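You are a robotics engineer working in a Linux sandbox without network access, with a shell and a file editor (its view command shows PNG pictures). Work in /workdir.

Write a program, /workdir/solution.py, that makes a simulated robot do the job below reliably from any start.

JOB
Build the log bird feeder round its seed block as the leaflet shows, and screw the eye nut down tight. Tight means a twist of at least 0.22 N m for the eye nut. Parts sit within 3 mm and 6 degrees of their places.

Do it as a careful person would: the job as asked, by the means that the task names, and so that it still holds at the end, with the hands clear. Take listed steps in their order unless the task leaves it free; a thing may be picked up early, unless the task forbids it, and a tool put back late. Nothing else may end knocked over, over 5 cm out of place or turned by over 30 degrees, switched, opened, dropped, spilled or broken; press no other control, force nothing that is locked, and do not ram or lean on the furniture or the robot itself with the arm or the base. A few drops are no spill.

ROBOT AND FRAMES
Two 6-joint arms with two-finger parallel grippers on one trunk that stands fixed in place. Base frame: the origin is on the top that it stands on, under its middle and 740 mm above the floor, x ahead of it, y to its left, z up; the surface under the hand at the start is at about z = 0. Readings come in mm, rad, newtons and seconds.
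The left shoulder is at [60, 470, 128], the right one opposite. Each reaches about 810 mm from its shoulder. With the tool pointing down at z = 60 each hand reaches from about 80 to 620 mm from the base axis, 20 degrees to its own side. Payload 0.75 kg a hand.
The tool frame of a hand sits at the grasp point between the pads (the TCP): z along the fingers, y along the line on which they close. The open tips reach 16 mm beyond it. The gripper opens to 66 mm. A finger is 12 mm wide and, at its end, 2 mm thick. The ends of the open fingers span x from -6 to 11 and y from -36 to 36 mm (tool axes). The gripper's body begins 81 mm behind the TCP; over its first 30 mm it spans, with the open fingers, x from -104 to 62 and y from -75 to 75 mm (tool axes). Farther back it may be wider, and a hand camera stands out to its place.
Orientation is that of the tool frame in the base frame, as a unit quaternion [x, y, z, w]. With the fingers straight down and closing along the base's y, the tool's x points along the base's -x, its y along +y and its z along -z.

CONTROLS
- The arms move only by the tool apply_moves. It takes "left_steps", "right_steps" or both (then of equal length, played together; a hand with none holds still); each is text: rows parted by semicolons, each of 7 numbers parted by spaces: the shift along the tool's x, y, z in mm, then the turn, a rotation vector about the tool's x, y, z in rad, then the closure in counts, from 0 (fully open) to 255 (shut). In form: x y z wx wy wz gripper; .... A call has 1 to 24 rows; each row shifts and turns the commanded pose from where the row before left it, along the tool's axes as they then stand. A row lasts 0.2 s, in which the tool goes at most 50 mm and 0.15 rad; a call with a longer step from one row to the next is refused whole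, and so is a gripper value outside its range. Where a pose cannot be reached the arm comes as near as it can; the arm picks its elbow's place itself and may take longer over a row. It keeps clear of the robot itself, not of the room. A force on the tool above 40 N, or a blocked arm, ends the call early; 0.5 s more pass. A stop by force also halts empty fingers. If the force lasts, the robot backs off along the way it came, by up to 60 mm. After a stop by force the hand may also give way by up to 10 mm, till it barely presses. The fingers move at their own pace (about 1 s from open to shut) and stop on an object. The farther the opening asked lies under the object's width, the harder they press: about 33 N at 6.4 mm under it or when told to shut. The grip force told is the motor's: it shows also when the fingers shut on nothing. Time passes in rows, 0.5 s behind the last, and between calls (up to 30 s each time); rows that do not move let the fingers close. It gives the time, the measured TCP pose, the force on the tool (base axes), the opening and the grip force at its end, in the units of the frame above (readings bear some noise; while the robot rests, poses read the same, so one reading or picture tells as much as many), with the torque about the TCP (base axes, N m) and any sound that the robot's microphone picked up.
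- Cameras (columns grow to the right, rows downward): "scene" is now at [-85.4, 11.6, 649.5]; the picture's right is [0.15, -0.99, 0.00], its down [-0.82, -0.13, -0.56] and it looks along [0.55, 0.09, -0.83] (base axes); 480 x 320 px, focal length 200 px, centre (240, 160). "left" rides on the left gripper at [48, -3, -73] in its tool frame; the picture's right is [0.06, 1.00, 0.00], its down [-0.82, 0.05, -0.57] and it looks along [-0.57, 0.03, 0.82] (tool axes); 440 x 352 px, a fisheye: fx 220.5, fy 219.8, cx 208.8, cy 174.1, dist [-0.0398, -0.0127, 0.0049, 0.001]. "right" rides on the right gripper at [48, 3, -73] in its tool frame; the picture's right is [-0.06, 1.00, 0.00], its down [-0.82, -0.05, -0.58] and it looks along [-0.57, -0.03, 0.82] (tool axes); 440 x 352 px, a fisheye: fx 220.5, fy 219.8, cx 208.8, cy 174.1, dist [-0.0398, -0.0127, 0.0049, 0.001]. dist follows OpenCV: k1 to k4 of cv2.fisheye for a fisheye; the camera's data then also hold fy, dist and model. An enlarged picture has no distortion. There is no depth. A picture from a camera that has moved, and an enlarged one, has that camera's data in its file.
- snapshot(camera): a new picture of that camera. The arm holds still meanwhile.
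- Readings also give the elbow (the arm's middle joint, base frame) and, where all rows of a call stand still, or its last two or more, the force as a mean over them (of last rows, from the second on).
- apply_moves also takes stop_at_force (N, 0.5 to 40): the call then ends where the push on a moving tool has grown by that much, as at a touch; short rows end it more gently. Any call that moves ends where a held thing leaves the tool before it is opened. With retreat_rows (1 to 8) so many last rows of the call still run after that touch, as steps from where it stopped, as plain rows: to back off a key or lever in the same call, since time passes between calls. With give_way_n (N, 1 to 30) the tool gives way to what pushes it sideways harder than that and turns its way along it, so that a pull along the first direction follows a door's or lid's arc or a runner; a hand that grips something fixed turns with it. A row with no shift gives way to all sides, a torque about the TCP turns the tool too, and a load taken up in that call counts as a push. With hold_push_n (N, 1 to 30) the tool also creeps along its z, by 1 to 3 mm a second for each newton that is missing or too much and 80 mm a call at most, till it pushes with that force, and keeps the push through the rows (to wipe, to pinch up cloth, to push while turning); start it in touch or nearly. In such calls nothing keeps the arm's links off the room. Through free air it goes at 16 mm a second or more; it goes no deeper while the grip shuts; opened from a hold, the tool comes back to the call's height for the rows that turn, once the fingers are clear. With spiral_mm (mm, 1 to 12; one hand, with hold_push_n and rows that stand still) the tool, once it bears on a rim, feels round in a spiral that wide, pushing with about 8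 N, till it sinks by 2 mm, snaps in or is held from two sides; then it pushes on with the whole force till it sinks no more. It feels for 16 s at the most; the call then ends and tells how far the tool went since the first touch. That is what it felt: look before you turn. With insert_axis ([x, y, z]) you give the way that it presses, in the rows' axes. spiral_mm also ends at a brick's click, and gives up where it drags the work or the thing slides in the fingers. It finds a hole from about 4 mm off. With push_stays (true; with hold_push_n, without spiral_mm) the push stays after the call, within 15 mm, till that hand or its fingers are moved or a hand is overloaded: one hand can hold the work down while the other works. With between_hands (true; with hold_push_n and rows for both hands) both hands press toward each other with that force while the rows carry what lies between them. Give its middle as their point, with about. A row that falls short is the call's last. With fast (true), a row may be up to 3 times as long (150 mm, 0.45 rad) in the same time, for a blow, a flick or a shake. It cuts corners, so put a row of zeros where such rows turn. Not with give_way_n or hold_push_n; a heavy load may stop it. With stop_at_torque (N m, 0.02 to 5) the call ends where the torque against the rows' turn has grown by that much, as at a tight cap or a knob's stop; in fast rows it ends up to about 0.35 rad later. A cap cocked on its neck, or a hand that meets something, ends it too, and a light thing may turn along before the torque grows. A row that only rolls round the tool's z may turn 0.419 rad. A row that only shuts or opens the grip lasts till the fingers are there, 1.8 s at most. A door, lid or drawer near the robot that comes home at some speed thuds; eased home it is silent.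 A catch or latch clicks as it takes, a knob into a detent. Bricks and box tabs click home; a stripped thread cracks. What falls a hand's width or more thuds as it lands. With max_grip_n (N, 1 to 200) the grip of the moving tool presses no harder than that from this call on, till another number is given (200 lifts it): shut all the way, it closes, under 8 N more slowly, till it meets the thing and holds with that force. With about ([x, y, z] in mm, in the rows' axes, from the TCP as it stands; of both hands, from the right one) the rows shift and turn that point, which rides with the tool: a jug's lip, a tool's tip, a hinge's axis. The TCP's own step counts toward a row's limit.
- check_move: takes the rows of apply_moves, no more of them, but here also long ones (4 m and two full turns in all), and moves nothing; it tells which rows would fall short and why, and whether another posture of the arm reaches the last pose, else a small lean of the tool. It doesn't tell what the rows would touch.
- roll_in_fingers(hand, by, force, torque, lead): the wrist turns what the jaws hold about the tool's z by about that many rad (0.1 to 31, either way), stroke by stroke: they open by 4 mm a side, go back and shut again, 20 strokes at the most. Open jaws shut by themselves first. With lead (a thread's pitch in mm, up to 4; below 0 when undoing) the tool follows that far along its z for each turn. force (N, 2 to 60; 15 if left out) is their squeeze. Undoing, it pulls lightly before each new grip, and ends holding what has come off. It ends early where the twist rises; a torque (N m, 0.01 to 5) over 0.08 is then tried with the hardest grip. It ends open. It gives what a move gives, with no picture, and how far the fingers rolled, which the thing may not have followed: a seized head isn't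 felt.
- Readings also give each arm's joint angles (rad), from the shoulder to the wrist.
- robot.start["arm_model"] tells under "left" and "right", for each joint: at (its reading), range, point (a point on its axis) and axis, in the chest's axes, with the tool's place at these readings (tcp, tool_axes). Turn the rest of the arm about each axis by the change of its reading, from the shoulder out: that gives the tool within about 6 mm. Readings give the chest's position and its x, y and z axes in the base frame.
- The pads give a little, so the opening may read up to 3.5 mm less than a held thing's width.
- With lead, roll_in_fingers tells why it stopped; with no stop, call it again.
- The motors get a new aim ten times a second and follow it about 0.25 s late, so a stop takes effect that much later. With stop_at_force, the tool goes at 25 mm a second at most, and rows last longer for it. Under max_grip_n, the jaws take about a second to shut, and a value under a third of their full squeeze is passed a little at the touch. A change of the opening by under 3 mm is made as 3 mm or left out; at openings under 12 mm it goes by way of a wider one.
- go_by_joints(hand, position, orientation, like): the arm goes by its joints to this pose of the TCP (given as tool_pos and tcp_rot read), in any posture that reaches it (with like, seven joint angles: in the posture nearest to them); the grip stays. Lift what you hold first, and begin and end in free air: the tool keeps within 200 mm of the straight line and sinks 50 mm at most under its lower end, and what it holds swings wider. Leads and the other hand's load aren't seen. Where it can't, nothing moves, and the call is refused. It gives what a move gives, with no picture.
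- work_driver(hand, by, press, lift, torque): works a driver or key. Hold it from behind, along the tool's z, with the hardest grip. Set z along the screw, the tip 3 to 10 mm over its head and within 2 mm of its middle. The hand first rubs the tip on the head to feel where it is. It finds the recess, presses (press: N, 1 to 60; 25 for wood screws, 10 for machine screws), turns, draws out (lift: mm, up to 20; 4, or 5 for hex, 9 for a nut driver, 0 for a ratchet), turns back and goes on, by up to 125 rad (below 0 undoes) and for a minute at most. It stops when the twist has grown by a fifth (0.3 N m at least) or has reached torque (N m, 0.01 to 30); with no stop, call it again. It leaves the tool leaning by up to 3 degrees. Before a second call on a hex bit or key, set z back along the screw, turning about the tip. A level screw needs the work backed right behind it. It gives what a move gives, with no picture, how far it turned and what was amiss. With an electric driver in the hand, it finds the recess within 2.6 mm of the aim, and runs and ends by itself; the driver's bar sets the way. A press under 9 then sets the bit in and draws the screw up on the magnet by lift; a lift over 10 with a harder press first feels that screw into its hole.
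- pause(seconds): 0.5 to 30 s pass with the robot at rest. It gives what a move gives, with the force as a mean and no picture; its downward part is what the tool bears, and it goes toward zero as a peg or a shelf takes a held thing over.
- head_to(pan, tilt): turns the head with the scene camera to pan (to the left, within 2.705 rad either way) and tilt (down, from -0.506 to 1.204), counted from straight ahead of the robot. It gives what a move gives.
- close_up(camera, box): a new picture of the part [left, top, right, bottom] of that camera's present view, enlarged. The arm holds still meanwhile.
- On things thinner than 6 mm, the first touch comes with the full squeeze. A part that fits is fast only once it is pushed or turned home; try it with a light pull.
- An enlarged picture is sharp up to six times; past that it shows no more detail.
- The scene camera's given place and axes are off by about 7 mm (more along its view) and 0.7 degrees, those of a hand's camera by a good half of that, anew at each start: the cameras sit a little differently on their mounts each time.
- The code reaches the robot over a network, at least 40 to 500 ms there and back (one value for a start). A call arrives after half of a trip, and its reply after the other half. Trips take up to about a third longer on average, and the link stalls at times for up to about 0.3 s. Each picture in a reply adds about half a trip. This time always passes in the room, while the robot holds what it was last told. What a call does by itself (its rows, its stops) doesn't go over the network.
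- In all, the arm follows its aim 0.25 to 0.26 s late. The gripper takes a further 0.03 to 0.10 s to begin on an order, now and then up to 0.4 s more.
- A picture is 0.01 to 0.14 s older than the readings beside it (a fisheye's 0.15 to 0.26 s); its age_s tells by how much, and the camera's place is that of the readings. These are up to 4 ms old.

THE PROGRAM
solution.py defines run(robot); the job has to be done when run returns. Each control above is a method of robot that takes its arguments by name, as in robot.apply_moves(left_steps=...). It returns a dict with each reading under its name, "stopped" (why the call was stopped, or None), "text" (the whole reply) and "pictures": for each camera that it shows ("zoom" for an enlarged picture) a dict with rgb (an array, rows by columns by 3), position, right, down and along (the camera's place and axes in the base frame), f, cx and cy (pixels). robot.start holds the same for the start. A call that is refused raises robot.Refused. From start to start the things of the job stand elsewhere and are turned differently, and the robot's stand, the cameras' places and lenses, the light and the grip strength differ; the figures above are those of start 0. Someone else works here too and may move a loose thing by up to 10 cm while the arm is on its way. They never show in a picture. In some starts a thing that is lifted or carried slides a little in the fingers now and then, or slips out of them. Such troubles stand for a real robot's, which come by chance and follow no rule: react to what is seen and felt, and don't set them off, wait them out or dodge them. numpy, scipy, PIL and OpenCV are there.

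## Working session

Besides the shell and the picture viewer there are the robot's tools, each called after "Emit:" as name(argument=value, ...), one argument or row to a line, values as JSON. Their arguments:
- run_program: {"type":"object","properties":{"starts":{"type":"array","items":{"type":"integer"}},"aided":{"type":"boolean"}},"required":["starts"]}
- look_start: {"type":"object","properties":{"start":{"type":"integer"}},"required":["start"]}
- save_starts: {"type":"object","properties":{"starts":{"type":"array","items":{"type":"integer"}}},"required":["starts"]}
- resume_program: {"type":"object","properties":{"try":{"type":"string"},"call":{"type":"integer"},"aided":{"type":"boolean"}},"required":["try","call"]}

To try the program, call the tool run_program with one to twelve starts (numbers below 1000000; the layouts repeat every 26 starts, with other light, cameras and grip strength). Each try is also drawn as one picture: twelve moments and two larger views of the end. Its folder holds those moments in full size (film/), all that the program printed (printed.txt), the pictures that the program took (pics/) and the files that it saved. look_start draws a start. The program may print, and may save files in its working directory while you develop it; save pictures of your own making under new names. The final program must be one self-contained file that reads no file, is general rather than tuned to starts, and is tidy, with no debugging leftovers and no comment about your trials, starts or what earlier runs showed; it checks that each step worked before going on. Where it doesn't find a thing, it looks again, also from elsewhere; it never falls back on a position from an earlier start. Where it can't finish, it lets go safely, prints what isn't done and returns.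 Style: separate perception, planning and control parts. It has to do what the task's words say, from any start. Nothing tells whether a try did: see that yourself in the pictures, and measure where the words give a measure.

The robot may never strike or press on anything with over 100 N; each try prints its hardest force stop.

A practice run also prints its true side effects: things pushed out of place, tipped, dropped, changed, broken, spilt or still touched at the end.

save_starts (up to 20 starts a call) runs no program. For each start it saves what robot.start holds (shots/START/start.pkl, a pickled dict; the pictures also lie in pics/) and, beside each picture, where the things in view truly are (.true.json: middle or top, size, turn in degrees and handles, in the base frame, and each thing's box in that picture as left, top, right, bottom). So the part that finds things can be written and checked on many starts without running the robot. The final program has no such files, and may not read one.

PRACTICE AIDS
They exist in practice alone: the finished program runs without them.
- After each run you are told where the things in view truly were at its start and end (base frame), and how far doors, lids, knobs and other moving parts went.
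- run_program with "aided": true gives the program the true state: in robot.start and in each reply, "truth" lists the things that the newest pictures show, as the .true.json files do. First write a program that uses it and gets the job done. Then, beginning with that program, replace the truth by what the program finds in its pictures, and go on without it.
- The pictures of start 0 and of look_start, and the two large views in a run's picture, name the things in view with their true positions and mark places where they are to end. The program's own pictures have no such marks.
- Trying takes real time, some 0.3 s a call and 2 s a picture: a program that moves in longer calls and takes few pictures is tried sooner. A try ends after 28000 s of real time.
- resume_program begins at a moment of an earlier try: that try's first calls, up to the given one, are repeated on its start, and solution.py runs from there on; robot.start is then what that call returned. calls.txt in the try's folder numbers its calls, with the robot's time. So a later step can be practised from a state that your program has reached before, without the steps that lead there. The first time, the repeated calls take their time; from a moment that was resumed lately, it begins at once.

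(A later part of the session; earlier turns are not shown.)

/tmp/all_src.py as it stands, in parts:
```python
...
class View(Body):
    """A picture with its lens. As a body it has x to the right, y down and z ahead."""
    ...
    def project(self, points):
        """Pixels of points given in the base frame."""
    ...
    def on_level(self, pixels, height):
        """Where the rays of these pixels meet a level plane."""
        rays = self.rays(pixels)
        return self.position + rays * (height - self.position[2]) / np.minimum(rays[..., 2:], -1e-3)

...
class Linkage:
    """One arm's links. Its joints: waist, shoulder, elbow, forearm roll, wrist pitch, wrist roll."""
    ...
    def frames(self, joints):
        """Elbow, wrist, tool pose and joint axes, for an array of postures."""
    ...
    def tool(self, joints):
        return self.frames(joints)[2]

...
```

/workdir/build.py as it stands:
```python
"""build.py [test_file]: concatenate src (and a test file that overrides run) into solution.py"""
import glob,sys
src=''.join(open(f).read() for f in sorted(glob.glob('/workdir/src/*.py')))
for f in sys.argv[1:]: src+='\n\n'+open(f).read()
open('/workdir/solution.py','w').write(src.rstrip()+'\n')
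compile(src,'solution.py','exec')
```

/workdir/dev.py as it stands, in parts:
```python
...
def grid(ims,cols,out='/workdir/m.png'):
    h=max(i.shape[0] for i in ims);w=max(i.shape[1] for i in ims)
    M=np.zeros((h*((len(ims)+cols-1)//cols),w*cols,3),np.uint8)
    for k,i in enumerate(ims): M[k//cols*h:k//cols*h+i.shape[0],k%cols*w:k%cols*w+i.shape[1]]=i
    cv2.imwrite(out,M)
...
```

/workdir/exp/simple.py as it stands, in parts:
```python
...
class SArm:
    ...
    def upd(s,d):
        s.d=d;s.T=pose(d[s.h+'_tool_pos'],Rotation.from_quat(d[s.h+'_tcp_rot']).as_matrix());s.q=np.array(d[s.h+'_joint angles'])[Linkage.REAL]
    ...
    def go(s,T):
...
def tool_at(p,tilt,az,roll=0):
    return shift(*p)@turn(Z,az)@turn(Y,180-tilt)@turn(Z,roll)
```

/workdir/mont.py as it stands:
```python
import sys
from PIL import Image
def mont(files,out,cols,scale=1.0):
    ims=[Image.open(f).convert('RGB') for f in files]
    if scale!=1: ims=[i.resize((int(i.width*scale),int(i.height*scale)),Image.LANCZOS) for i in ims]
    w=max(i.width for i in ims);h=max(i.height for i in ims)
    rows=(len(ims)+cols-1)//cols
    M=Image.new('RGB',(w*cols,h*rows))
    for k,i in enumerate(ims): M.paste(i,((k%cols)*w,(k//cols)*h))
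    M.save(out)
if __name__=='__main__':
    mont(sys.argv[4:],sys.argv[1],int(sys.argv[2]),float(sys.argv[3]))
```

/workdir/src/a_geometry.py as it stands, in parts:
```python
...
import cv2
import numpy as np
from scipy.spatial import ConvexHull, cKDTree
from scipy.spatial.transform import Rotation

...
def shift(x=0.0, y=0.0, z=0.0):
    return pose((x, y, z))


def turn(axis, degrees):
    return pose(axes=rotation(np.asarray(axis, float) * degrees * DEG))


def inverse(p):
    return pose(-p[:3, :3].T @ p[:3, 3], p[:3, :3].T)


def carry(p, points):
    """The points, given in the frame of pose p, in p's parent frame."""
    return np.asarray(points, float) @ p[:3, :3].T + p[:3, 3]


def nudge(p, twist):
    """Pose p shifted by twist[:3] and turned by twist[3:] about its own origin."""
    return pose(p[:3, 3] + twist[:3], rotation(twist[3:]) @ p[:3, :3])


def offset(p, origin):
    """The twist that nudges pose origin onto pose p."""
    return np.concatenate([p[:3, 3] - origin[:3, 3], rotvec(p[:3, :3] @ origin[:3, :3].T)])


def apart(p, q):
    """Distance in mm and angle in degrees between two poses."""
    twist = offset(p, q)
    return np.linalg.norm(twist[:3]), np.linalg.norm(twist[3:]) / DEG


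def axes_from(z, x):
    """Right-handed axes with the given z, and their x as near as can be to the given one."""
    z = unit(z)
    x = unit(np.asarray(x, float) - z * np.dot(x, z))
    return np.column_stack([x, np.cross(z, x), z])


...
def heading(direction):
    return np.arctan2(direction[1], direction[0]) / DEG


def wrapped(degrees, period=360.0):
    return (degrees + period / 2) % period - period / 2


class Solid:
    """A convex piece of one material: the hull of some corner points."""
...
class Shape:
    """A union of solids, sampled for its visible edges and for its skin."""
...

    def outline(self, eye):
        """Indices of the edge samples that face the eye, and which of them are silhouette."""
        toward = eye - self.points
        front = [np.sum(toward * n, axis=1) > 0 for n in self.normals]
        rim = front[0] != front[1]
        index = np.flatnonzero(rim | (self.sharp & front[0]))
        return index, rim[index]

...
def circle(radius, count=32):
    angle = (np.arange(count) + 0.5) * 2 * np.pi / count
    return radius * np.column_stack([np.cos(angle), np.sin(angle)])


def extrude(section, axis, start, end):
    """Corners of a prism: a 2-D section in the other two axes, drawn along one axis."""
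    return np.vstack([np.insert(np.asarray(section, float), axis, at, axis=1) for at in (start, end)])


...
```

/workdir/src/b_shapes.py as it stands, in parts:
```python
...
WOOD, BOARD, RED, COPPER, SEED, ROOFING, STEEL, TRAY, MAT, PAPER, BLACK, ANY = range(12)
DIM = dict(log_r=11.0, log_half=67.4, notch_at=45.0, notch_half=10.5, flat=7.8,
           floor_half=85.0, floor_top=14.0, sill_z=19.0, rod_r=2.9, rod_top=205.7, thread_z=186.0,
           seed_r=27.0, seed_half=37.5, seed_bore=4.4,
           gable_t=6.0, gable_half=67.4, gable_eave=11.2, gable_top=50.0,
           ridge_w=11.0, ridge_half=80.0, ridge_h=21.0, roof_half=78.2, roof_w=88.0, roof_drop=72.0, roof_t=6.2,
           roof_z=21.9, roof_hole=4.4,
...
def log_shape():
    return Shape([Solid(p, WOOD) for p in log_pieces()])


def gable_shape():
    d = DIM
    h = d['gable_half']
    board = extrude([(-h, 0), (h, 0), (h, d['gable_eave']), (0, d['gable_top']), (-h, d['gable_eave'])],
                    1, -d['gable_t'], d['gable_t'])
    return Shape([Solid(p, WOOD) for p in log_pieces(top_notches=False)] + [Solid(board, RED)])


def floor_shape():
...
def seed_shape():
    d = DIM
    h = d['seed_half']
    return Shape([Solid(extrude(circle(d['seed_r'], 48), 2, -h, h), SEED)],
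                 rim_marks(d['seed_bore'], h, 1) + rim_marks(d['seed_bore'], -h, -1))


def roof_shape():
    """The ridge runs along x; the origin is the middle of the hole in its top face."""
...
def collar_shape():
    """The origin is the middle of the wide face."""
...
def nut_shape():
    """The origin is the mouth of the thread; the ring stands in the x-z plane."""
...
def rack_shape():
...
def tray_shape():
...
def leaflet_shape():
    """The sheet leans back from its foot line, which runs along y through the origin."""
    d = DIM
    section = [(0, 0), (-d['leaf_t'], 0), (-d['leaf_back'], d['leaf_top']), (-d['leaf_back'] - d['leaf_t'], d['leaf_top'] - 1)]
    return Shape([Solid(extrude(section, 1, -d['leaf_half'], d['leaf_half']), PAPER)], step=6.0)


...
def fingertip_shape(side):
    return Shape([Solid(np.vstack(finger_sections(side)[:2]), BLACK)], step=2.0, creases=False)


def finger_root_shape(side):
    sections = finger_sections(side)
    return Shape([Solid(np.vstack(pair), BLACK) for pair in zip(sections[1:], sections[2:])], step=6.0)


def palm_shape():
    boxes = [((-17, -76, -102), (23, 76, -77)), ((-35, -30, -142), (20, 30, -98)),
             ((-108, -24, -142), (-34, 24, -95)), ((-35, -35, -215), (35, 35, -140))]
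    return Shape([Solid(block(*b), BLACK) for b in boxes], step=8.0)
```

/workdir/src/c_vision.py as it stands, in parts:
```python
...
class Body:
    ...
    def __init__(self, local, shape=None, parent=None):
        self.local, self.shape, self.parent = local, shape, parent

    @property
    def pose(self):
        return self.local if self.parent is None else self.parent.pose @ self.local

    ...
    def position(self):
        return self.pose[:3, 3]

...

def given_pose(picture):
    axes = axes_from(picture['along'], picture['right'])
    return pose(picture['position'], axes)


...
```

```bash
cd /workdir && python3 - <<'EOF'
s=open('src/a_geometry.py').read()
s=s.replace("import numpy as np\nfrom scipy.spatial import","import numpy as np\nfrom scipy.ndimage import map_coordinates\nfrom scipy.spatial import")
s=s.replace('''    return pose(-p[:3, :3].T @ p[:3, 3], p[:3, :3].T)
''','''    return np.linalg.inv(p)
''')
s=s.replace('''    """The points, given in the frame of pose p, in p's parent frame."""
    return np.asarray(points, float) @ p[:3, :3].T + p[:3, 3]
''','''    """The points, given in the frame of pose p (or of each of several), in the parent frame."""
    origin = p[:3, 3] if p.ndim == 2 else p[..., None, :3, 3]
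    return np.asarray(points, float) @ np.swapaxes(p[..., :3, :3], -1, -2) + origin
''')
s=s.replace('''def axes_from(z, x):''','''def line(start, end, step=5.0):
    """Poses evenly spread from start to end, about so many mm (or half as many degrees) apart."""
    distance, angle = apart(end, start)
    count = int(max(distance, 2 * angle) / step) + 2
    return np.array([nudge(start, share * offset(end, start)) for share in np.linspace(0, 1, count)])


def axes_from(z, x):''')
s=s.replace('''    def outline(self, eye):''','''    def distance(self, points):
        """A lower bound of how far the points lie outside."""
        return np.min([-solid.depth(points) for solid in self.solids], axis=0)

    def dots(self, spacing):
        """Points about so far apart that cover the surface, its edges included."""
        points = np.vstack([self.corners, self.points[self.sharp], self.skin])
        tree, open_ = cKDTree(points), np.ones(len(points), bool)
        chosen = []
        for k in range(len(points)):
            if open_[k]:
                chosen.append(k)
                open_[tree.query_ball_point(points[k], 0.8 * spacing)] = False
        return points[chosen]

    def outline(self, eye):''')
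open('src/a_geometry.py','w').write(s)
s=open('src/b_shapes.py').read()
s+='''def limb_shape():
    """The upper arm or the forearm, along z from the joint that carries it."""
    return Shape([Solid(extrude(circle(42, 8), 2, -20, 320), BLACK)], step=12.0)


'''
s=s.replace("((-108, -24, -142), (-34, 24, -95)), ((-35, -35, -215), (35, 35, -140))]","((-108, -24, -142), (-34, 24, -95)), ((-35, -35, -215), (35, 35, -140)),\n             ((20, -9, -97), (62, 9, -74))]")
open('src/b_shapes.py','w').write(s)
EOF
cat > src/b_tkinds.py <<'EOF'
# ======================================================================================
# The kinds of parts: where they belong, how they can lie, and how they can be held
# ======================================================================================

TIPS = {side: fingertip_shape(side) for side in (-1, 1)}
ROOTS = {side: finger_root_shape(side) for side in (-1, 1)}
PALM, LIMB = palm_shape(), limb_shape()
PAD_X = 3.3
FULL_OPENING = 66.0


def grasp(point, pitch, flip, depth, yaw=0.0, roll=0.0):
    """A tool pose that closes along y on a point, leaning toward +x by pitch.

    The fingertips reach depth beyond the point. With flip 0 the camera is on the upper side.
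    """
    return (shift(*point) @ turn(Z, yaw) @ turn(X, roll) @ turn(Y, 180 + pitch) @ turn(Z, flip)
            @ shift(x=-PAD_X, z=depth - DIM['tip_z']))


class Kind:
    """What all parts of one kind share.

    alike: the turns that leave the part looking the same; seated: those that its seat allows;
    grasps: rows of tool pose, width between the fingers and cost; squeeze: the grip force.
    """

    def __init__(self, name, shape, alike=(np.eye(4),), seated=None, grasps=(), squeeze=20.0):
        self.name, self.shape, self.squeeze = name, shape, squeeze
        self.alike = np.array(alike)
        self.seated = self.alike if seated is None else np.array(seated)
        self.tools, self.widths, self.costs = (np.array([row[k] for row in grasps]) for k in range(3))
        self.dots = shape.dots(np.clip(np.ptp(shape.corners, axis=0).max() / 14, 4, 10))


def spins(count):
    return [turn(Z, 360 * k / count) for k in range(count)]


def either_way_up(turns):
    return turns + [t @ turn(X, 180) for t in turns]


def log_grasps():
    return [(grasp((along, 0, 0), pitch, flip, depth, roll=roll), 22.0,
             (along / 30) ** 2 + (roll / 25) ** 2 + (pitch / 50) ** 2 + (9 - depth) / 4)
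            for along in (0, 10, 18, 26) for pitch in (-40, -30, -20, 0, 15, 25, 32, 39, 46, 54)
            for roll in (-50, -40, -30, -20, -10, 0, 10, 20, 30, 40, 50) for flip in (0, 180) for depth in (5, 8)]


def gable_grasps():
    return [(grasp((along, 0, 25 - 0.2 * along), pitch, flip, 7), 12.0, (along / 20) ** 2 + (pitch / 50) ** 2)
            for along in (0, 12, 24) for pitch in range(-60, 61, 6) for flip in (0, 180)]


def seed_grasps():
    return [(grasp((0, 0, height), pitch, flip, depth), 54.0, ((pitch - 60) / 30) ** 2 + (9 - depth) / 4 + height / 40)
            for height in (0, 12, 24) for pitch in range(42, 91, 6) for flip in (0, 180) for depth in (5, 9)]


def roof_grasps():
    return [(grasp((along, 0, -10), pitch, flip, 6), 22.0, (along / 25) ** 2 + (pitch / 60) ** 2)
            for along in (0, 12, 24, 40) for pitch in range(24, 85, 6) for flip in (0, 180)]


def collar_grasps():
    return [(grasp((0, 0, 7), pitch, flip, 3), 27.0, ((pitch - 30) / 20) ** 2)
            for pitch in range(20, 56, 5) for flip in (0, 180)]


def nut_grasps():
    by_boss = [(grasp((0, 0, 6.5), pitch, flip, 3, yaw=yaw), 18.0, ((pitch - 55) / 30) ** 2)
               for yaw in (-90, 90) for pitch in range(42, 91, 6) for flip in (0, 180)]
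    by_ring = [(grasp((0, 0, DIM['ring_z']), pitch, flip, 12), 7.0, ((pitch - 30) / 30) ** 2)
               for pitch in range(20, 56, 5) for flip in (0, 180)]
    return by_boss + by_ring


FLOOR = Kind('floor', floor_shape(), spins(2))
RACK = Kind('log rack', rack_shape(), spins(2))
PARTS_TRAY = Kind('tray', tray_shape())
LEAFLET = Kind('leaflet', leaflet_shape())
SEED_BLOCK = Kind('seed block', seed_shape(), either_way_up(spins(36)), grasps=seed_grasps(), squeeze=12.0)
LOG = Kind('log', log_shape(), either_way_up(spins(2)), grasps=log_grasps())
GABLE = Kind('gable', gable_shape(), spins(2), grasps=gable_grasps())
ROOF = Kind('roof', roof_shape(), spins(2), grasps=roof_grasps(), squeeze=30.0)
COLLAR = Kind('collar', collar_shape(), spins(36), grasps=collar_grasps(), squeeze=10.0)
NUT = Kind('eye nut', nut_shape(), spins(2), seated=spins(36), grasps=nut_grasps())


def assembly():
    """The leaflet's steps: each a kind of part and its seats in the floor's frame."""
    d = DIM
    steps = [(SEED_BLOCK, [shift(z=d['floor_top'] + d['seed_half'])])]
    for layer in range(1, 7):
        height = d['sill_z'] + 2 * d['flat'] * layer
        seats = [turn(Z, 90 * (layer % 2)) @ shift(0, side * d['notch_at'], height) for side in (-1, 1)]
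        steps.append((LOG if layer < 6 else GABLE, seats))
    ridge = height + d['gable_top'] + 22.7
    return steps + [(ROOF, [shift(z=ridge) @ turn(Z, 90)]), (COLLAR, [shift(z=ridge)]), (NUT, [shift(z=d['rod_top'])])]


EOF
cat > src/g_planning.py <<'EOF'
# ======================================================================================
# Planning: free space, grasps and paths
# ======================================================================================

class Space:
    """The distance to the nearest obstacle, on a grid over the table."""

    CELL, FAR = 4.0, 56.0
    LOW, SIZE = np.array([40.0, -820.0, -8.0]), np.array([196, 411, 113])

    def __init__(self, bodies):
        heights = self.LOW[2] + self.CELL * np.arange(self.SIZE[2])
        self.grid = np.empty(self.SIZE, np.float32)
        self.grid[:] = np.minimum(heights, self.FAR)
        for body in bodies:
            if body.stamp is None or max(apart(body.pose, body.stamp[0])) > 0.3:
                body.stamp = body.pose, [self._patch(solid, body.pose) for solid in body.shape.solids]
            for cells, distances in body.stamp[1]:
                np.minimum(self.grid[cells], distances, out=self.grid[cells])

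    def _patch(self, solid, where):
        corners = (carry(where, solid.corners) - self.LOW) / self.CELL
        first = np.clip(corners.min(axis=0) - self.FAR / self.CELL, 0, self.SIZE).astype(int)
        last = np.clip(corners.max(axis=0) + self.FAR / self.CELL + 2, 0, self.SIZE).astype(int)
        cells = tuple(slice(a, b) for a, b in zip(first, last))
        x, y, z = (np.float32(low + self.CELL * index) for low, index in zip(self.LOW, np.ogrid[cells]))
        distances = np.full(last - first, -np.inf, np.float32)
        for a, b, c, d in np.float32(solid.planes @ inverse(where)):
            np.maximum(distances, (a * x + b * y) + (c * z + d), out=distances)
        return cells, distances

    def distance(self, points):
        index = ((points - self.LOW) / self.CELL).reshape(-1, 3)
        index[:, 2] = np.maximum(index[:, 2], 0)
        return map_coordinates(self.grid, index.T, order=1, cval=self.FAR).reshape(points.shape[:-1])


class Outline:
    """The gripper as dots, each with the margin that it has to keep."""

    def __init__(self):
        pieces = [(TIPS[side], 5.0, side) for side in TIPS] + [(ROOTS[side], 12.0, side) for side in ROOTS]
        rows = [(*dot, side, 0.3 * (spacing - 5))
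                for shape, spacing, side in [*pieces, (PALM, 18.0, 0)] for dot in shape.dots(spacing)]
        rows = np.array(rows)
        self.closed, self.side = rows[:, :3], rows[:, 3]
        self.margins = rows[:, 4] + 0.04 * np.maximum(-self.closed[:, 2], 0)

    def dots(self, openings):
        return self.closed + np.multiply.outer(np.multiply.outer(openings, self.side / 2), Y)


GRIPPER = Outline()


def clearance(link, postures, openings, space, load=None):
    """How far the arm, and the dots of what it holds, keep from obstacles in each posture."""
    elbow, wrist, tools, _ = link.frames(postures)
    forearm = wrist[:, None] + np.linspace(0, 1, 9)[:, None] * (elbow - wrist)[:, None]
    gaps = [space.distance(carry(tools, GRIPPER.dots(openings))) - GRIPPER.margins,
            2 * (space.distance(forearm) - 45)]
    if load is not None:
        gaps.append(space.distance(carry(tools, load)))
    return np.hstack(gaps).min(axis=1)


def strain(link, tools):
    """The postures for these tool poses, and a cost for nearness to their limits (inf: beyond)."""
    postures, stretch = link.postures(tools)
    low, high = link.low + 0.06, link.high - 0.06
    low[4], high[4] = 0.2, 1.85
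    room = np.minimum(postures - low, high - postures).min(axis=-1)
    cost = np.maximum(stretch - 565, 0) ** 2 / 500 + np.maximum(0.25 - room, 0) ** 2 * 40
    return postures, np.where((stretch < 600) & (room > 0), cost, np.inf)


def stance_costs(link, stations, openings, space):
    """The cost of having the tool at all of several stations (stations x choices x 4 x 4)."""
    postures, cost = strain(link, stations)
    cost = cost.max(axis=0)
    cost[np.abs(np.diff(postures, axis=0)).max(axis=(0, 2), initial=0) > 1.2] = np.inf
    openings = np.broadcast_to(openings, cost.shape)
    gap = np.full(len(cost), np.inf)
    for at_station in postures:
        live = np.flatnonzero(np.isfinite(cost) & (gap > 1))
        for chunk in np.array_split(live, len(live) // 500 + 1):
            gap[chunk] = np.minimum(gap[chunk], clearance(link, at_station[chunk], openings[chunk], space))
    return np.where(gap > 1, cost + np.maximum(7 - np.minimum(gap, 7), 0) ** 2 / 8, np.inf)


def path_is_free(link, corners, opening, space, load):
    """Whether straight moves of the joints through these postures keep a safe distance."""
    postures = np.vstack([np.linspace(a, b, int(np.abs(b - a).max() / 0.025) + 2) for a, b in zip(corners, corners[1:])])
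    gaps = clearance(link, postures, opening, space, load)
    places = link.tool(postures)[:, :3, 3]
    needed = np.min([gaps[k] - 1 + 0.15 * np.linalg.norm(places - places[k], axis=1) for k in (0, -1)], axis=0)
    return np.all(gaps >= np.minimum(needed, 14))


def find_path(link, start, goal, opening, space, load=None):
    """A short list of postures that leads freely from start to goal, or None."""
    def free(*corners):
        return path_is_free(link, corners, opening, space, load)

    def raised(posture, height):
        return link.postures(shift(z=height) @ link.tool(posture))[0] if height else posture

    if free(start, goal):
        return [start, goal]
    random = np.random.default_rng(0)
    ways = [[start, raised(start, a), raised(goal, b), goal] for a in (0, 30, 70, 130) for b in (0, 30, 70, 130)]
    for spread in np.repeat([0.12, 0.25, 0.4], 40):
        shares = np.sort(random.uniform(0, 1, (2, 1)), axis=0)
        between = start + shares * (goal - start) + spread * (random.normal(size=6) * 0.7 + random.normal(size=(2, 6)) * 0.5 - np.eye(6)[1])
        ways.append([start, *between, goal])
    ways = [np.array(way) for way in ways]
    ways = [way for way in ways if np.isfinite(strain(link, link.tool(way[1:-1]))[1]).all()
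            and np.all((way[:, 4] > 0.1) & (np.abs(way[:, 3]) < 3) & (np.abs(way[:, 5]) < 3.05))]
    weights = np.array([3, 3, 2, 0.7, 1, 0.3])
    for way in sorted(ways, key=lambda way: np.linalg.norm(np.diff(way, axis=0) * weights, axis=1).sum()):
        if free(*way):
            return list(way)
    return None


BACK_OFF = 40.0


def lift_for(kind, seat):
    """How high over its seat a part begins its way down: parts with a hole start above the rod."""
    if kind in (LOG, GABLE):
        return 25.0
    hole = {SEED_BLOCK: -DIM['seed_half'], ROOF: -DIM['ridge_h']}.get(kind, 0.0)
    return DIM['rod_top'] - seat[2, 3] - hole + 15


def best_turns(link, where, turns, tools, openings, rise, space):
    """For each grasp, the least cost of holding a part there, and the part's pose that gives it."""
    places = where @ turns
    at = (places[:, None] @ tools).reshape(-1, 4, 4)
    heights = np.linspace(0, rise, int(rise / 45) + 2)
    stations = np.array([at @ shift(z=-BACK_OFF), *(shift(z=height) @ at for height in heights)])
    cost = stance_costs(link, stations, np.tile(openings, len(turns)), space).reshape(len(turns), -1)
    return cost.min(axis=0), places[cost.argmin(axis=0)]


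def taking_costs(link, part, space):
    kind = part.kind
    return best_turns(link, part.pose, kind.alike, kind.tools, np.minimum(kind.widths + 12, FULL_OPENING), 25.0, space)


def seating_costs(link, kind, seat, tools, widths, space):
    return best_turns(link, seat, kind.seated, tools, widths + 7, lift_for(kind, seat), space)


EOF
python3 - <<'EOF'
s=open('/workdir/src/c_vision.py').read()
s=s.replace('''        self.local, self.shape, self.parent = local, shape, parent

    @property
    def pose''','''        self.local, self.shape, self.parent = local, shape, parent
        self.stamp = None

    @property
    def pose''')
s=s.replace('''def given_pose(picture):''','''class Part(Body):
    def __init__(self, kind, where):
        super().__init__(where, kind.shape)
        self.kind = kind


def given_pose(picture):''')
open('/workdir/src/c_vision.py','w').write(s)
EOF
cat > layouts.py <<'EOF'
"""approximate true worlds of the 26 layouts, for offline planner tests"""
from dev import *
def truth(s):
    T={}
    for c in ['scene','left','right']:
        for t in json.load(open(f'/workdir/shots/{s}/pics/000_{c}.true.json'))['things']: T[(t['name'],tuple(t['centre']))]=t
    return list(T.values())
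KINDS={'feeder floor':FLOOR,'notched log':LOG,'gable':GABLE,'seed block':SEED_BLOCK,'feeder roof':ROOF,'copper collar':COLLAR,'eye nut':NUT}
def from_truth(t):
    k=KINDS[t['name']];s=k.shape
    R=turn(Z,t['yaw']+(90 if k is ROOF else 0))@turn(X,0 if k is ROOF else t['tilt'])
    return Part(k,shift(*t['centre'])@R@shift(*(-(s.low+s.high)/2)))
def layout(s):
    B=[from_truth(t) for t in truth(s) if t['name'] in KINDS]
    logs=[b for b in B if b.kind is LOG and b.position[2]>20]
    c=(np.min([b.position for b in logs],0)+np.max([b.position for b in logs],0))/2;yaw=wrapped(heading(logs[0].pose[:3,0])-90,180)
    B.append(Part(RACK,shift(c[0],c[1])@turn(Z,yaw)))
    g=min([b for b in B if b.kind is GABLE],key=lambda b:b.position[1])
    B.append(Part(PARTS_TRAY,shift(*g.position[:2])@turn(Z,wrapped(heading(g.pose[:3,0]),180))@shift(45,132)))
    B.append(Part(LEAFLET,shift(285,0)))
    return B
_st=pickle.load(open('/workdir/shots/1/start.pkl','rb'))
LINK={h:Linkage(_st['arm_model'][h],_st['chest position']) for h in ('left','right')}
EOF
cat > t11.py <<'EOF'
from layouts import *
print(len(GRIPPER.closed),[(k.name,len(k.tools),len(k.dots)) for k in (LOG,GABLE,SEED_BLOCK,ROOF,COLLAR,NUT)])
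for s in map(int,sys.argv[1:]):
    t0=time.time();B=layout(s);floor=[b for b in B if b.kind is FLOOR][0];loose=[b for b in B];out=[]
    for kind,seats in assembly():
        for seat in sorted([floor.pose@x for x in seats],key=lambda p:-p[0,3]-p[1,3]*(1 if kind is LOG else -1)):
            c=[b for b in loose if b.kind is kind]
            if not c: out.append('?');continue
            c.sort(key=lambda b:b.position[2]*100+b.position[0]-b.position[1]/5)
            part=c[0];sp=Space([b for b in B if b is not part]);res={}
            for h,l in LINK.items():
                a,_=taking_costs(l,part,sp);b,_=seating_costs(l,kind,seat,kind.tools,kind.widths,sp)
                res[h]=(a.min(),b.min(),(a+b+kind.costs).min())
            h=min(res,key=lambda h:res[h][2])
            out.append(f"{kind.name[0]}:{h[0].upper()}{res[h][2]:.0f}" if np.isfinite(res[h][2]) else f"{kind.name[0]}:**({res['left'][0]:.0f},{res['left'][1]:.0f}|{res['right'][0]:.0f},{res['right'][1]:.0f})")
            part.pose=seat;loose.remove(part)
    print(s,floor.position[:2],' '.join(out),'%.0fs'%(time.time()-t0),flush=True)
EOF
python3 t11.py 1 18
```

```text
531 [('log', 1760, 101), ('gable', 126, 162), ('seed block', 108, 491), ('roof', 88, 612), ('collar', 16, 90), ('eye nut', 52, 163)]
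1 [447.  13.] s:L0 l:**(inf,0|0,inf) l:R4 l:R3 l:R2 l:**(inf,0|0,inf) l:R3 l:R3 l:R2 l:**(inf,0|0,1) l:R1 g:L1 g:L1 r:L2 c:L3 ? 7s
18 [464.  95.] s:L1 l:**(1,0|0,inf) l:R7 l:R9 l:R3 l:**(inf,0|0,inf) l:R5 l:R10 l:R2 l:**(inf,0|0,inf) l:R4 g:L1 g:L1 r:L0 c:L2 ? 5s
```

```bash
cd /workdir && sed -i 's/for along in (0, 10, 18, 26) for pitch in (-40, -30, -20, 0, 15, 25, 32, 39, 46, 54)/for along in (0, 12, 22, 30, 60) for pitch in (-30, -15, 0, 15, 25, 32, 39, 46, 54)/; s/(along \/ 30) \*\* 2 + (roll \/ 25)/(along \/ 32) ** 2 + (roll \/ 25)/' src/b_tkinds.py && (python3 t11.py 0 1 2 3 4 5 6 7 8 9 10 11 12 > /tmp/a.txt & python3 t11.py 13 14 15 16 17 18 19 20 21 22 23 24 25 > /tmp/b.txt; wait; cat /tmp/a.txt /tmp/b.txt)
```

```text
531 [('log', 1980, 101), ('gable', 126, 162), ('seed block', 108, 491), ('roof', 88, 612), ('collar', 16, 90), ('eye nut', 52, 163)]
0 [445.  30.] s:L0 l:**(inf,0|0,inf) l:R4 l:R4 l:R3 l:**(inf,0|0,inf) l:R3 l:R3 l:R2 l:R12 l:R1 g:L1 g:L1 r:L1 c:L3 ? 7s
1 [447.  13.] s:L0 l:**(inf,0|0,inf) l:R4 l:R4 l:R3 l:**(inf,0|0,inf) l:R3 l:R4 l:R2 l:R12 l:R1 g:L1 g:L1 r:L2 c:L3 ? 7s
2 [447.  12.] s:L1 l:**(inf,0|0,inf) l:R6 l:R4 l:R3 l:**(inf,0|0,inf) l:R3 l:R2 l:R2 l:R14 l:R1 g:L1 g:L1 r:L1 c:L3 ? 7s
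3 [423.  61.] s:L0 l:**(2,1|0,inf) l:R6 l:R4 l:R3 l:**(inf,0|0,inf) l:R4 l:R3 l:R2 l:**(inf,0|0,inf) l:R2 g:L1 g:L1 r:L0 c:L2 ? 7s
4 [461.  55.] s:L0 l:**(1,0|0,inf) l:R6 l:R3 l:R3 l:**(inf,0|0,inf) l:R5 l:R3 l:R2 l:**(inf,0|0,inf) l:R3 g:L2 g:L1 r:L0 c:L2 ? 7s
5 [421.  46.] s:L0 l:**(inf,0|0,inf) l:R6 l:R4 l:R3 l:**(inf,0|0,inf) l:R4 l:R3 l:R2 l:**(inf,0|0,2) l:R1 g:**(inf,0|inf,0) g:L1 r:L0 ? e:L1 8s
6 [453.  80.] s:L0 l:L11 l:R6 l:R4 l:R3 l:**(inf,0|0,inf) l:R5 l:R4 l:R2 l:**(inf,0|0,inf) l:R5 g:L1 g:L1 r:L0 c:L2 ? 7s
7 [423. -44.] s:L1 l:**(inf,1|0,inf) l:R6 l:R4 l:R3 l:R8 l:R4 l:R2 l:R2 l:R2 l:R1 g:**(0,0|inf,0) g:L1 r:**(0,6|inf,0) c:L4 ? 8s
8 [490.  38.] s:L0 l:**(5,0|0,inf) l:R4 l:R6 l:R3 l:**(inf,0|0,inf) l:R3 l:R5 l:R2 l:R14 l:R2 g:L1 g:L1 r:L1 c:L3 ? 7s
9 [419. -54.] s:L0 l:**(inf,1|0,inf) l:R6 l:R4 l:R3 l:R8 l:R4 l:R2 l:R2 l:R1 l:R1 g:**(0,0|inf,0) g:L1 r:**(0,inf|inf,0) ? ? 8s
10 [412.  78.] s:L0 l:**(1,0|0,inf) l:R6 l:R4 l:R4 l:**(inf,0|0,inf) l:R5 l:R3 l:R2 l:**(inf,0|0,inf) l:R3 g:L1 g:L1 r:L0 ? e:L5 8s
11 [465.  16.] s:L0 l:**(inf,0|0,inf) l:R4 l:R4 l:R3 l:**(inf,0|0,inf) l:R3 l:R3 l:R2 l:**(inf,0|0,2) l:R1 g:L1 g:L1 r:L1 c:L3 ? 8s
12 [469.   0.] s:L0 l:**(inf,0|0,inf) l:R4 l:R4 l:R3 l:**(inf,0|0,inf) l:R3 l:R3 l:R2 l:R12 l:R1 g:L1 g:L1 r:L3 c:L4 ? 8s
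531 [('log', 1980, 101), ('gable', 126, 162), ('seed block', 108, 491), ('roof', 88, 612), ('collar', 16, 90), ('eye nut', 52, 163)]
13 [488.  57.] s:L0 l:L6 l:R4 l:R8 l:R3 l:**(inf,0|0,inf) l:R4 l:R9 l:R2 l:**(inf,0|0,3) l:R3 g:L1 g:L1 r:L1 c:L3 ? 6s
14 [443.  60.] s:L0 l:**(inf,0|0,inf) l:R4 l:R7 l:R3 l:**(inf,0|0,inf) l:R3 l:R5 l:R2 l:**(inf,0|0,2) l:R2 g:L1 g:L1 r:L0 ? ? 6s
15 [483.   3.] s:L0 l:**(inf,0|0,inf) l:R3 l:R7 l:R3 l:**(inf,0|0,inf) l:R3 l:R5 l:R2 l:R11 l:R1 g:L1 g:L1 r:**(0,inf|inf,0) c:L5 ? 7s
16 [411.  55.] s:L0 l:**(inf,1|0,inf) l:R6 l:R4 l:R3 l:**(inf,0|0,inf) l:R4 l:R2 l:R2 l:**(inf,0|0,inf) l:R1 g:L1 g:L1 r:L0 c:L2 ? 7s
17 [429.  61.] s:L0 l:**(2,1|0,inf) l:R6 l:R4 l:R3 l:**(inf,0|0,inf) l:R4 l:R3 l:R2 l:**(inf,0|0,inf) l:R2 g:L1 g:L1 r:L0 c:L2 ? 7s
18 [464.  95.] s:L1 l:**(0,0|0,inf) l:R6 l:R8 l:R3 l:**(inf,0|0,inf) l:R4 l:R9 l:R2 l:**(inf,0|0,inf) l:R4 g:L1 g:L1 r:L0 c:L2 ? 7s
19 [464. -44.] s:L0 l:R11 l:R3 l:R4 l:R3 l:R7 l:R3 l:R3 l:R2 l:R2 l:R1 g:L3 g:L1 r:**(0,inf|inf,0) ? e:L1 7s
20 [479.  -2.] s:L0 l:**(inf,0|0,inf) l:R3 l:R4 l:R3 l:**(inf,0|0,inf) l:R3 l:R3 l:R2 l:R12 l:R1 g:L3 g:L1 r:L1 c:L4 ? 7s
21 [441.  14.] s:L0 l:R4 l:R3 l:**(inf,0|0,inf) l:R3 l:R3 l:R3 l:**(inf,0|0,inf) l:R2 l:R2 l:R1 g:**(0,inf|inf,0) g:L1 r:L0 ? e:L0 8s
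22 [431.  57.] s:L0 l:R4 l:R3 l:**(inf,0|0,inf) l:R4 l:R5 l:R3 l:**(inf,0|0,inf) l:R2 l:R3 l:R1 g:L2 g:L1 r:L0 c:L2 ? 8s
23 [478.  61.] s:L0 l:**(inf,0|0,inf) l:R6 l:R6 l:R3 l:**(inf,0|0,inf) l:R4 l:R5 l:R2 l:**(inf,0|0,3) l:R3 g:L1 g:L1 r:L1 ? e:L1 8s
24 [417.  31.] s:L0 l:**(inf,0|1,0) l:R3 l:**(inf,0|0,inf) l:R4 l:R3 l:R3 l:**(inf,0|0,inf) l:R2 l:R1 l:R1 g:**(0,inf|inf,0) g:L1 r:L0 c:L2 ? 9s
25 [410.  53.] s:L0 l:**(inf,0|1,inf) l:R6 l:R4 l:R3 l:**(inf,0|0,inf) l:R4 l:R3 l:R2 l:**(inf,0|0,2) l:R1 g:L1 g:L1 r:L0 c:L2 ? 9s
```

```bash
cd /workdir && ls runs/00[4-8]*/pics/*.png | tr '\n' ' '; python3 mont.py m0.png 3 1.3 shots/9/pics/000_scene.png shots/9/pics/000_right.png shots/9/pics/000_left.png shots/1/pics/000_scene.png shots/1/pics/000_right.png shots/1/pics/000_left.png; cat shots/9/pics/000_*.true.json | python3 -c "
import sys,re
s=sys.stdin.read()
for m in re.finditer('leaflet',s): print(' '.join(s[m.start():m.start()+400].split()))"
```

```text
runs/004_start1/pics/000_left.png runs/004_start1/pics/000_right.png runs/004_start1/pics/000_scene.png runs/004_start1/pics/001_zoom.png runs/004_start1/pics/002_zoom.png runs/004_start1/pics/003_zoom.png runs/004_start1/pics/004_zoom.png runs/004_start1/pics/005_zoom.png runs/005_start0/pics/000_left.png runs/005_start0/pics/000_right.png runs/005_start0/pics/000_scene.png runs/005_start0/pics/005_left.png runs/005_start0/pics/006_zoom.png runs/005_start0/pics/007_zoom.png runs/005_start0/pics/009_zoom.png runs/005_start0/pics/010_zoom.png runs/005_start0/pics/011_zoom.png runs/005_start0/pics/012_zoom.png runs/005_start0/pics/013_zoom.png runs/006_start0/pics/000_left.png runs/006_start0/pics/000_right.png runs/006_start0/pics/000_scene.png runs/006_start0/pics/006_left.png runs/006_start0/pics/007_zoom.png runs/006_start0/pics/008_zoom.png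 runs/006_start0/pics/009_zoom.png runs/006_start0/pics/010_zoom.png runs/006_start0/pics/011_zoom.png runs/006_start0/pics/012_zoom.png runs/006_start0/pics/013_zoom.png runs/007_start0/pics/000_left.png runs/007_start0/pics/000_right.png runs/007_start0/pics/000_scene.png runs/007_start0/pics/007_left.png runs/007_start0/pics/008_zoom.png runs/007_start0/pics/009_zoom.png runs/007_start0/pics/010_zoom.png runs/007_start0/pics/011_zoom.png runs/007_start0/pics/012_zoom.png runs/007_start0/pics/013_zoom.png runs/007_start0/pics/014_zoom.png runs/007_start0/pics/015_zoom.png runs/007_start0/pics/017_zoom.png runs/007_start0/pics/018_zoom.png runs/008_start1/pics/000_left.png runs/008_start1/pics/000_right.png runs/008_start1/pics/000_scene.png runs/008_start1/pics/006_scene.png runs/008_start1/pics/007_zoom.png runs/008_start1/pics/008_left.png runs/008_start1/pics/010_scene.png runs/008_start1/pics/011_zoom.png runs/008_start1/pics/012_left.png runs/008_start1/pics/014_scene.png runs/008_start1/pics/015_zoom.png runs/008_start1/pics/016_left.png runs/008_start1/pics/018_scene.png runs/008_start1/pics/019_zoom.png runs/008_start1/pics/020_left.png runs/008_start1/pics/022_scene.png runs/008_start1/pics/023_zoom.png runs/008_start1/pics/024_left.png runs/008_start1/pics/028_scene.png runs/008_start1/pics/029_zoom.png runs/008_start1/pics/030_left.png leaflet", "centre": [187.0, -13.0, 133.0], "size": [420.0, 193.0, 265.0], "yaw": 94.0, "tilt": 0, "foot_top_z": [0.0, 265.0], "box": [-18, -16, 425, 97]}]}{"time_s": 0.0, "things": [{"name": "feeder floor", "centre": [419.0, -54.0, 103.0], "size": [170.0, 170.0, 206.0], "yaw": 91.0, "tilt": 0, "foot_top_z": [0.0, 206.0], "box": [254, 98, 346, 209]}, {"name": "notched log", "centre": [548.0, -386.0
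leaflet", "centre": [187.0, -13.0, 133.0], "size": [420.0, 193.0, 265.0], "yaw": 94.0, "tilt": 0, "foot_top_z": [0.0, 265.0], "box": [163, -60, 441, 128]}]}{"time_s": 0.0, "things": [{"name": "feeder floor", "centre": [419.0, -54.0, 103.0], "size": [170.0, 170.0, 206.0], "yaw": 91.0, "tilt": 0, "foot_top_z": [0.0, 206.0], "box": [225, 157, 269, 212]}, {"name": "notched log", "centre": [548.0, -386
leaflet", "centre": [187.0, -13.0, 133.0], "size": [420.0, 193.0, 265.0], "yaw": 94.0, "tilt": 0, "foot_top_z": [0.0, 265.0], "box": [142, 214, 330, 292]}]}
```

View /workdir/m0.png

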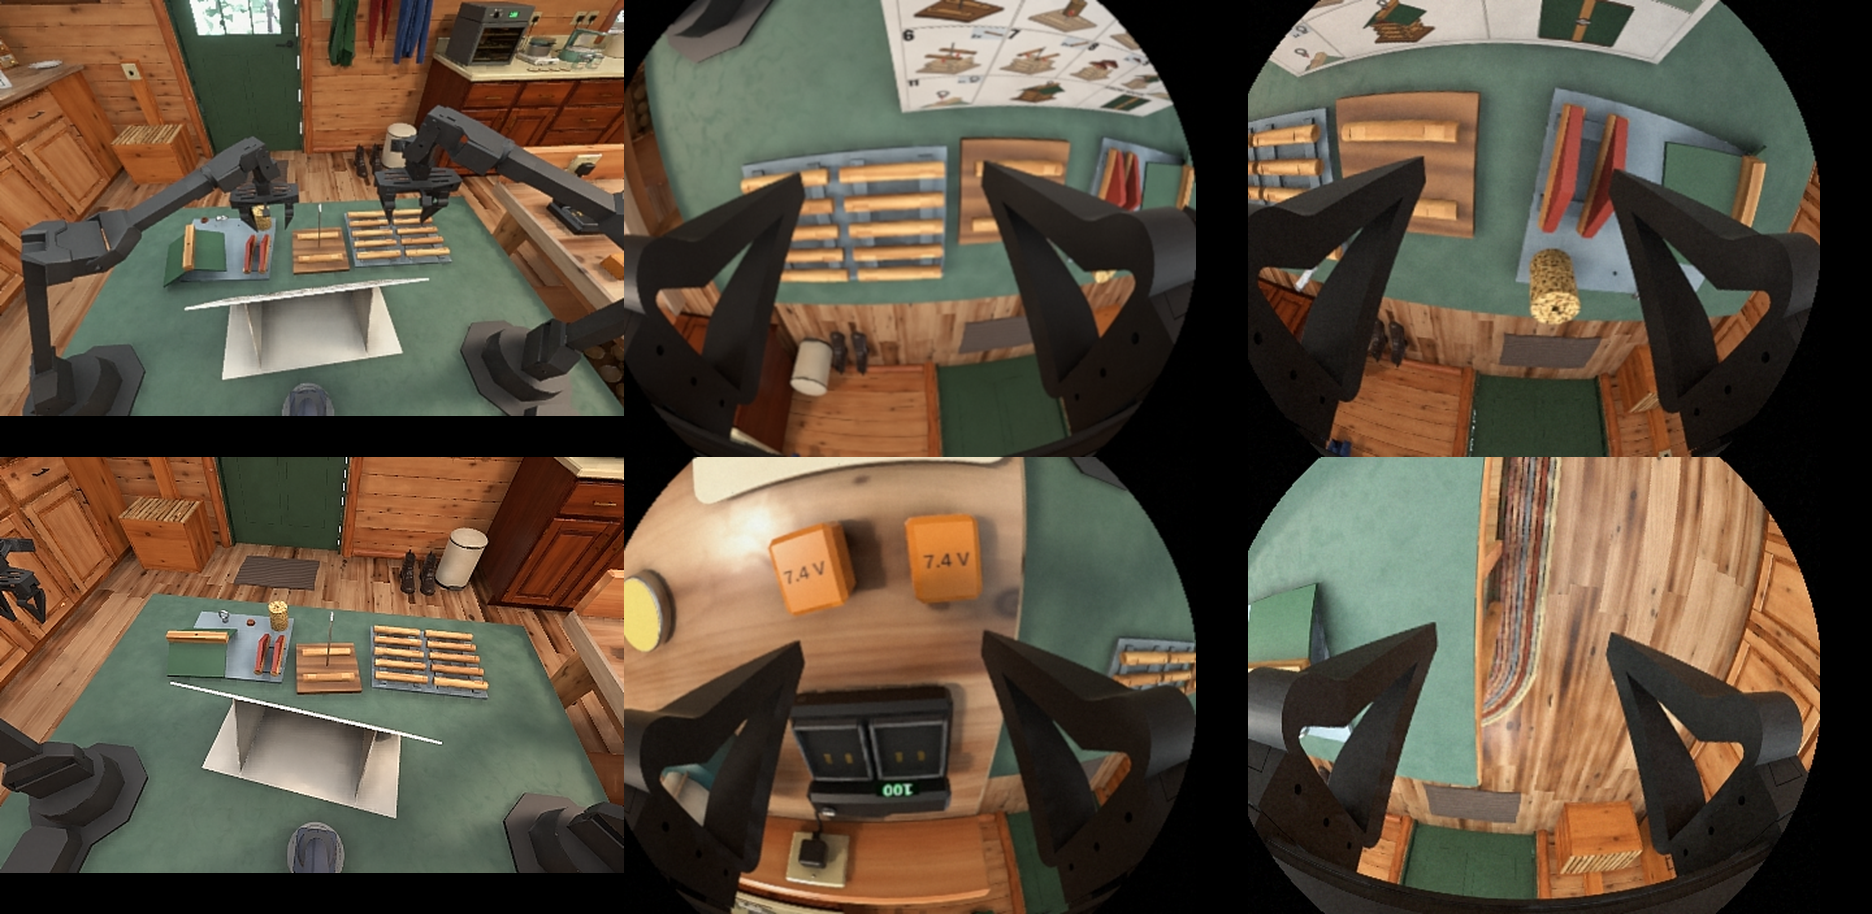

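```bash
cd /workdir && cat > t12.py <<'EOF'
from dev import *
d=pickle.load(open('shots/9/start.pkl','rb'))['pictures']
V={k:View(p,given_pose(p)) for k,p in d.items()}
F=inverse(shift(187,-13,0)@turn(Z,4))
print('top',carry(F,V['scene'].on_level(np.array([[186,308],[429,280]])/1.3,265)))
print('base',carry(F,V['scene'].on_level(np.array([[222,379],[402,352]])/1.3,0)))
print('foot',carry(F,V['right'].on_level(np.array([[902-624,112]])/1.3,0)),carry(F,V['left'].on_level(np.array([[1303-1248,76],[1660-1248,63]])/1.3,0)))
EOF
python3 t12.py
cat > exp/e3.py <<'EOF'
def run(robot):
    L=SArm(robot,'left');R=SArm(robot,'right')
    for A,s in ((L,1),(R,-1)):
        q=A.q.copy();q[1]-=0.22;A.go(A.link.tool(q))
        T=tool_at([300,s*480,290],0,0)
        d=robot.go_by_joints(hand=A.h,position=T[:3,3].tolist(),orientation=Rotation.from_matrix(T[:3,:3]).as_quat().tolist());A.upd(d)
        print(A.h,d['stopped'],1000*(A.link.postures(T)[0]-A.q),d['t'])
    robot.head_to(pan=0,tilt=0.9)
    p=robot.snapshot(camera='scene')['pictures']['scene'];v=View(p,given_pose(p))
    px=v.project(np.array([[760,600,0],[760,-560,0],[200,600,0],[200,-560,0],[620,0,210]]));print(px)
    x0,y0=int(px[:,0].min()),int(px[:,1].min())
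    x0=240-180;
    Z=[robot.close_up(camera='scene',box=[x0+120*i,y0+80*j,x0+120*i+120,y0+80*j+80])['pictures']['zoom'] for j in range(2) for i in range(3)]
    pickle.dump((p,Z),open('data.pkl','wb'))
EOF
python3 build.py exp/simple.py exp/e3.py
```

```text
top [[ -39.65  204.6   265.  ]
 [ -44.67 -217.78  265.  ]]
base [[ -78.93  204.35    0.  ]
 [ -80.79 -219.86    0.  ]]
foot [[ 104.64 -209.76    0.  ]] [[  90.09 -180.46    0.  ]
 [ 108.55  226.99    0.  ]]
```

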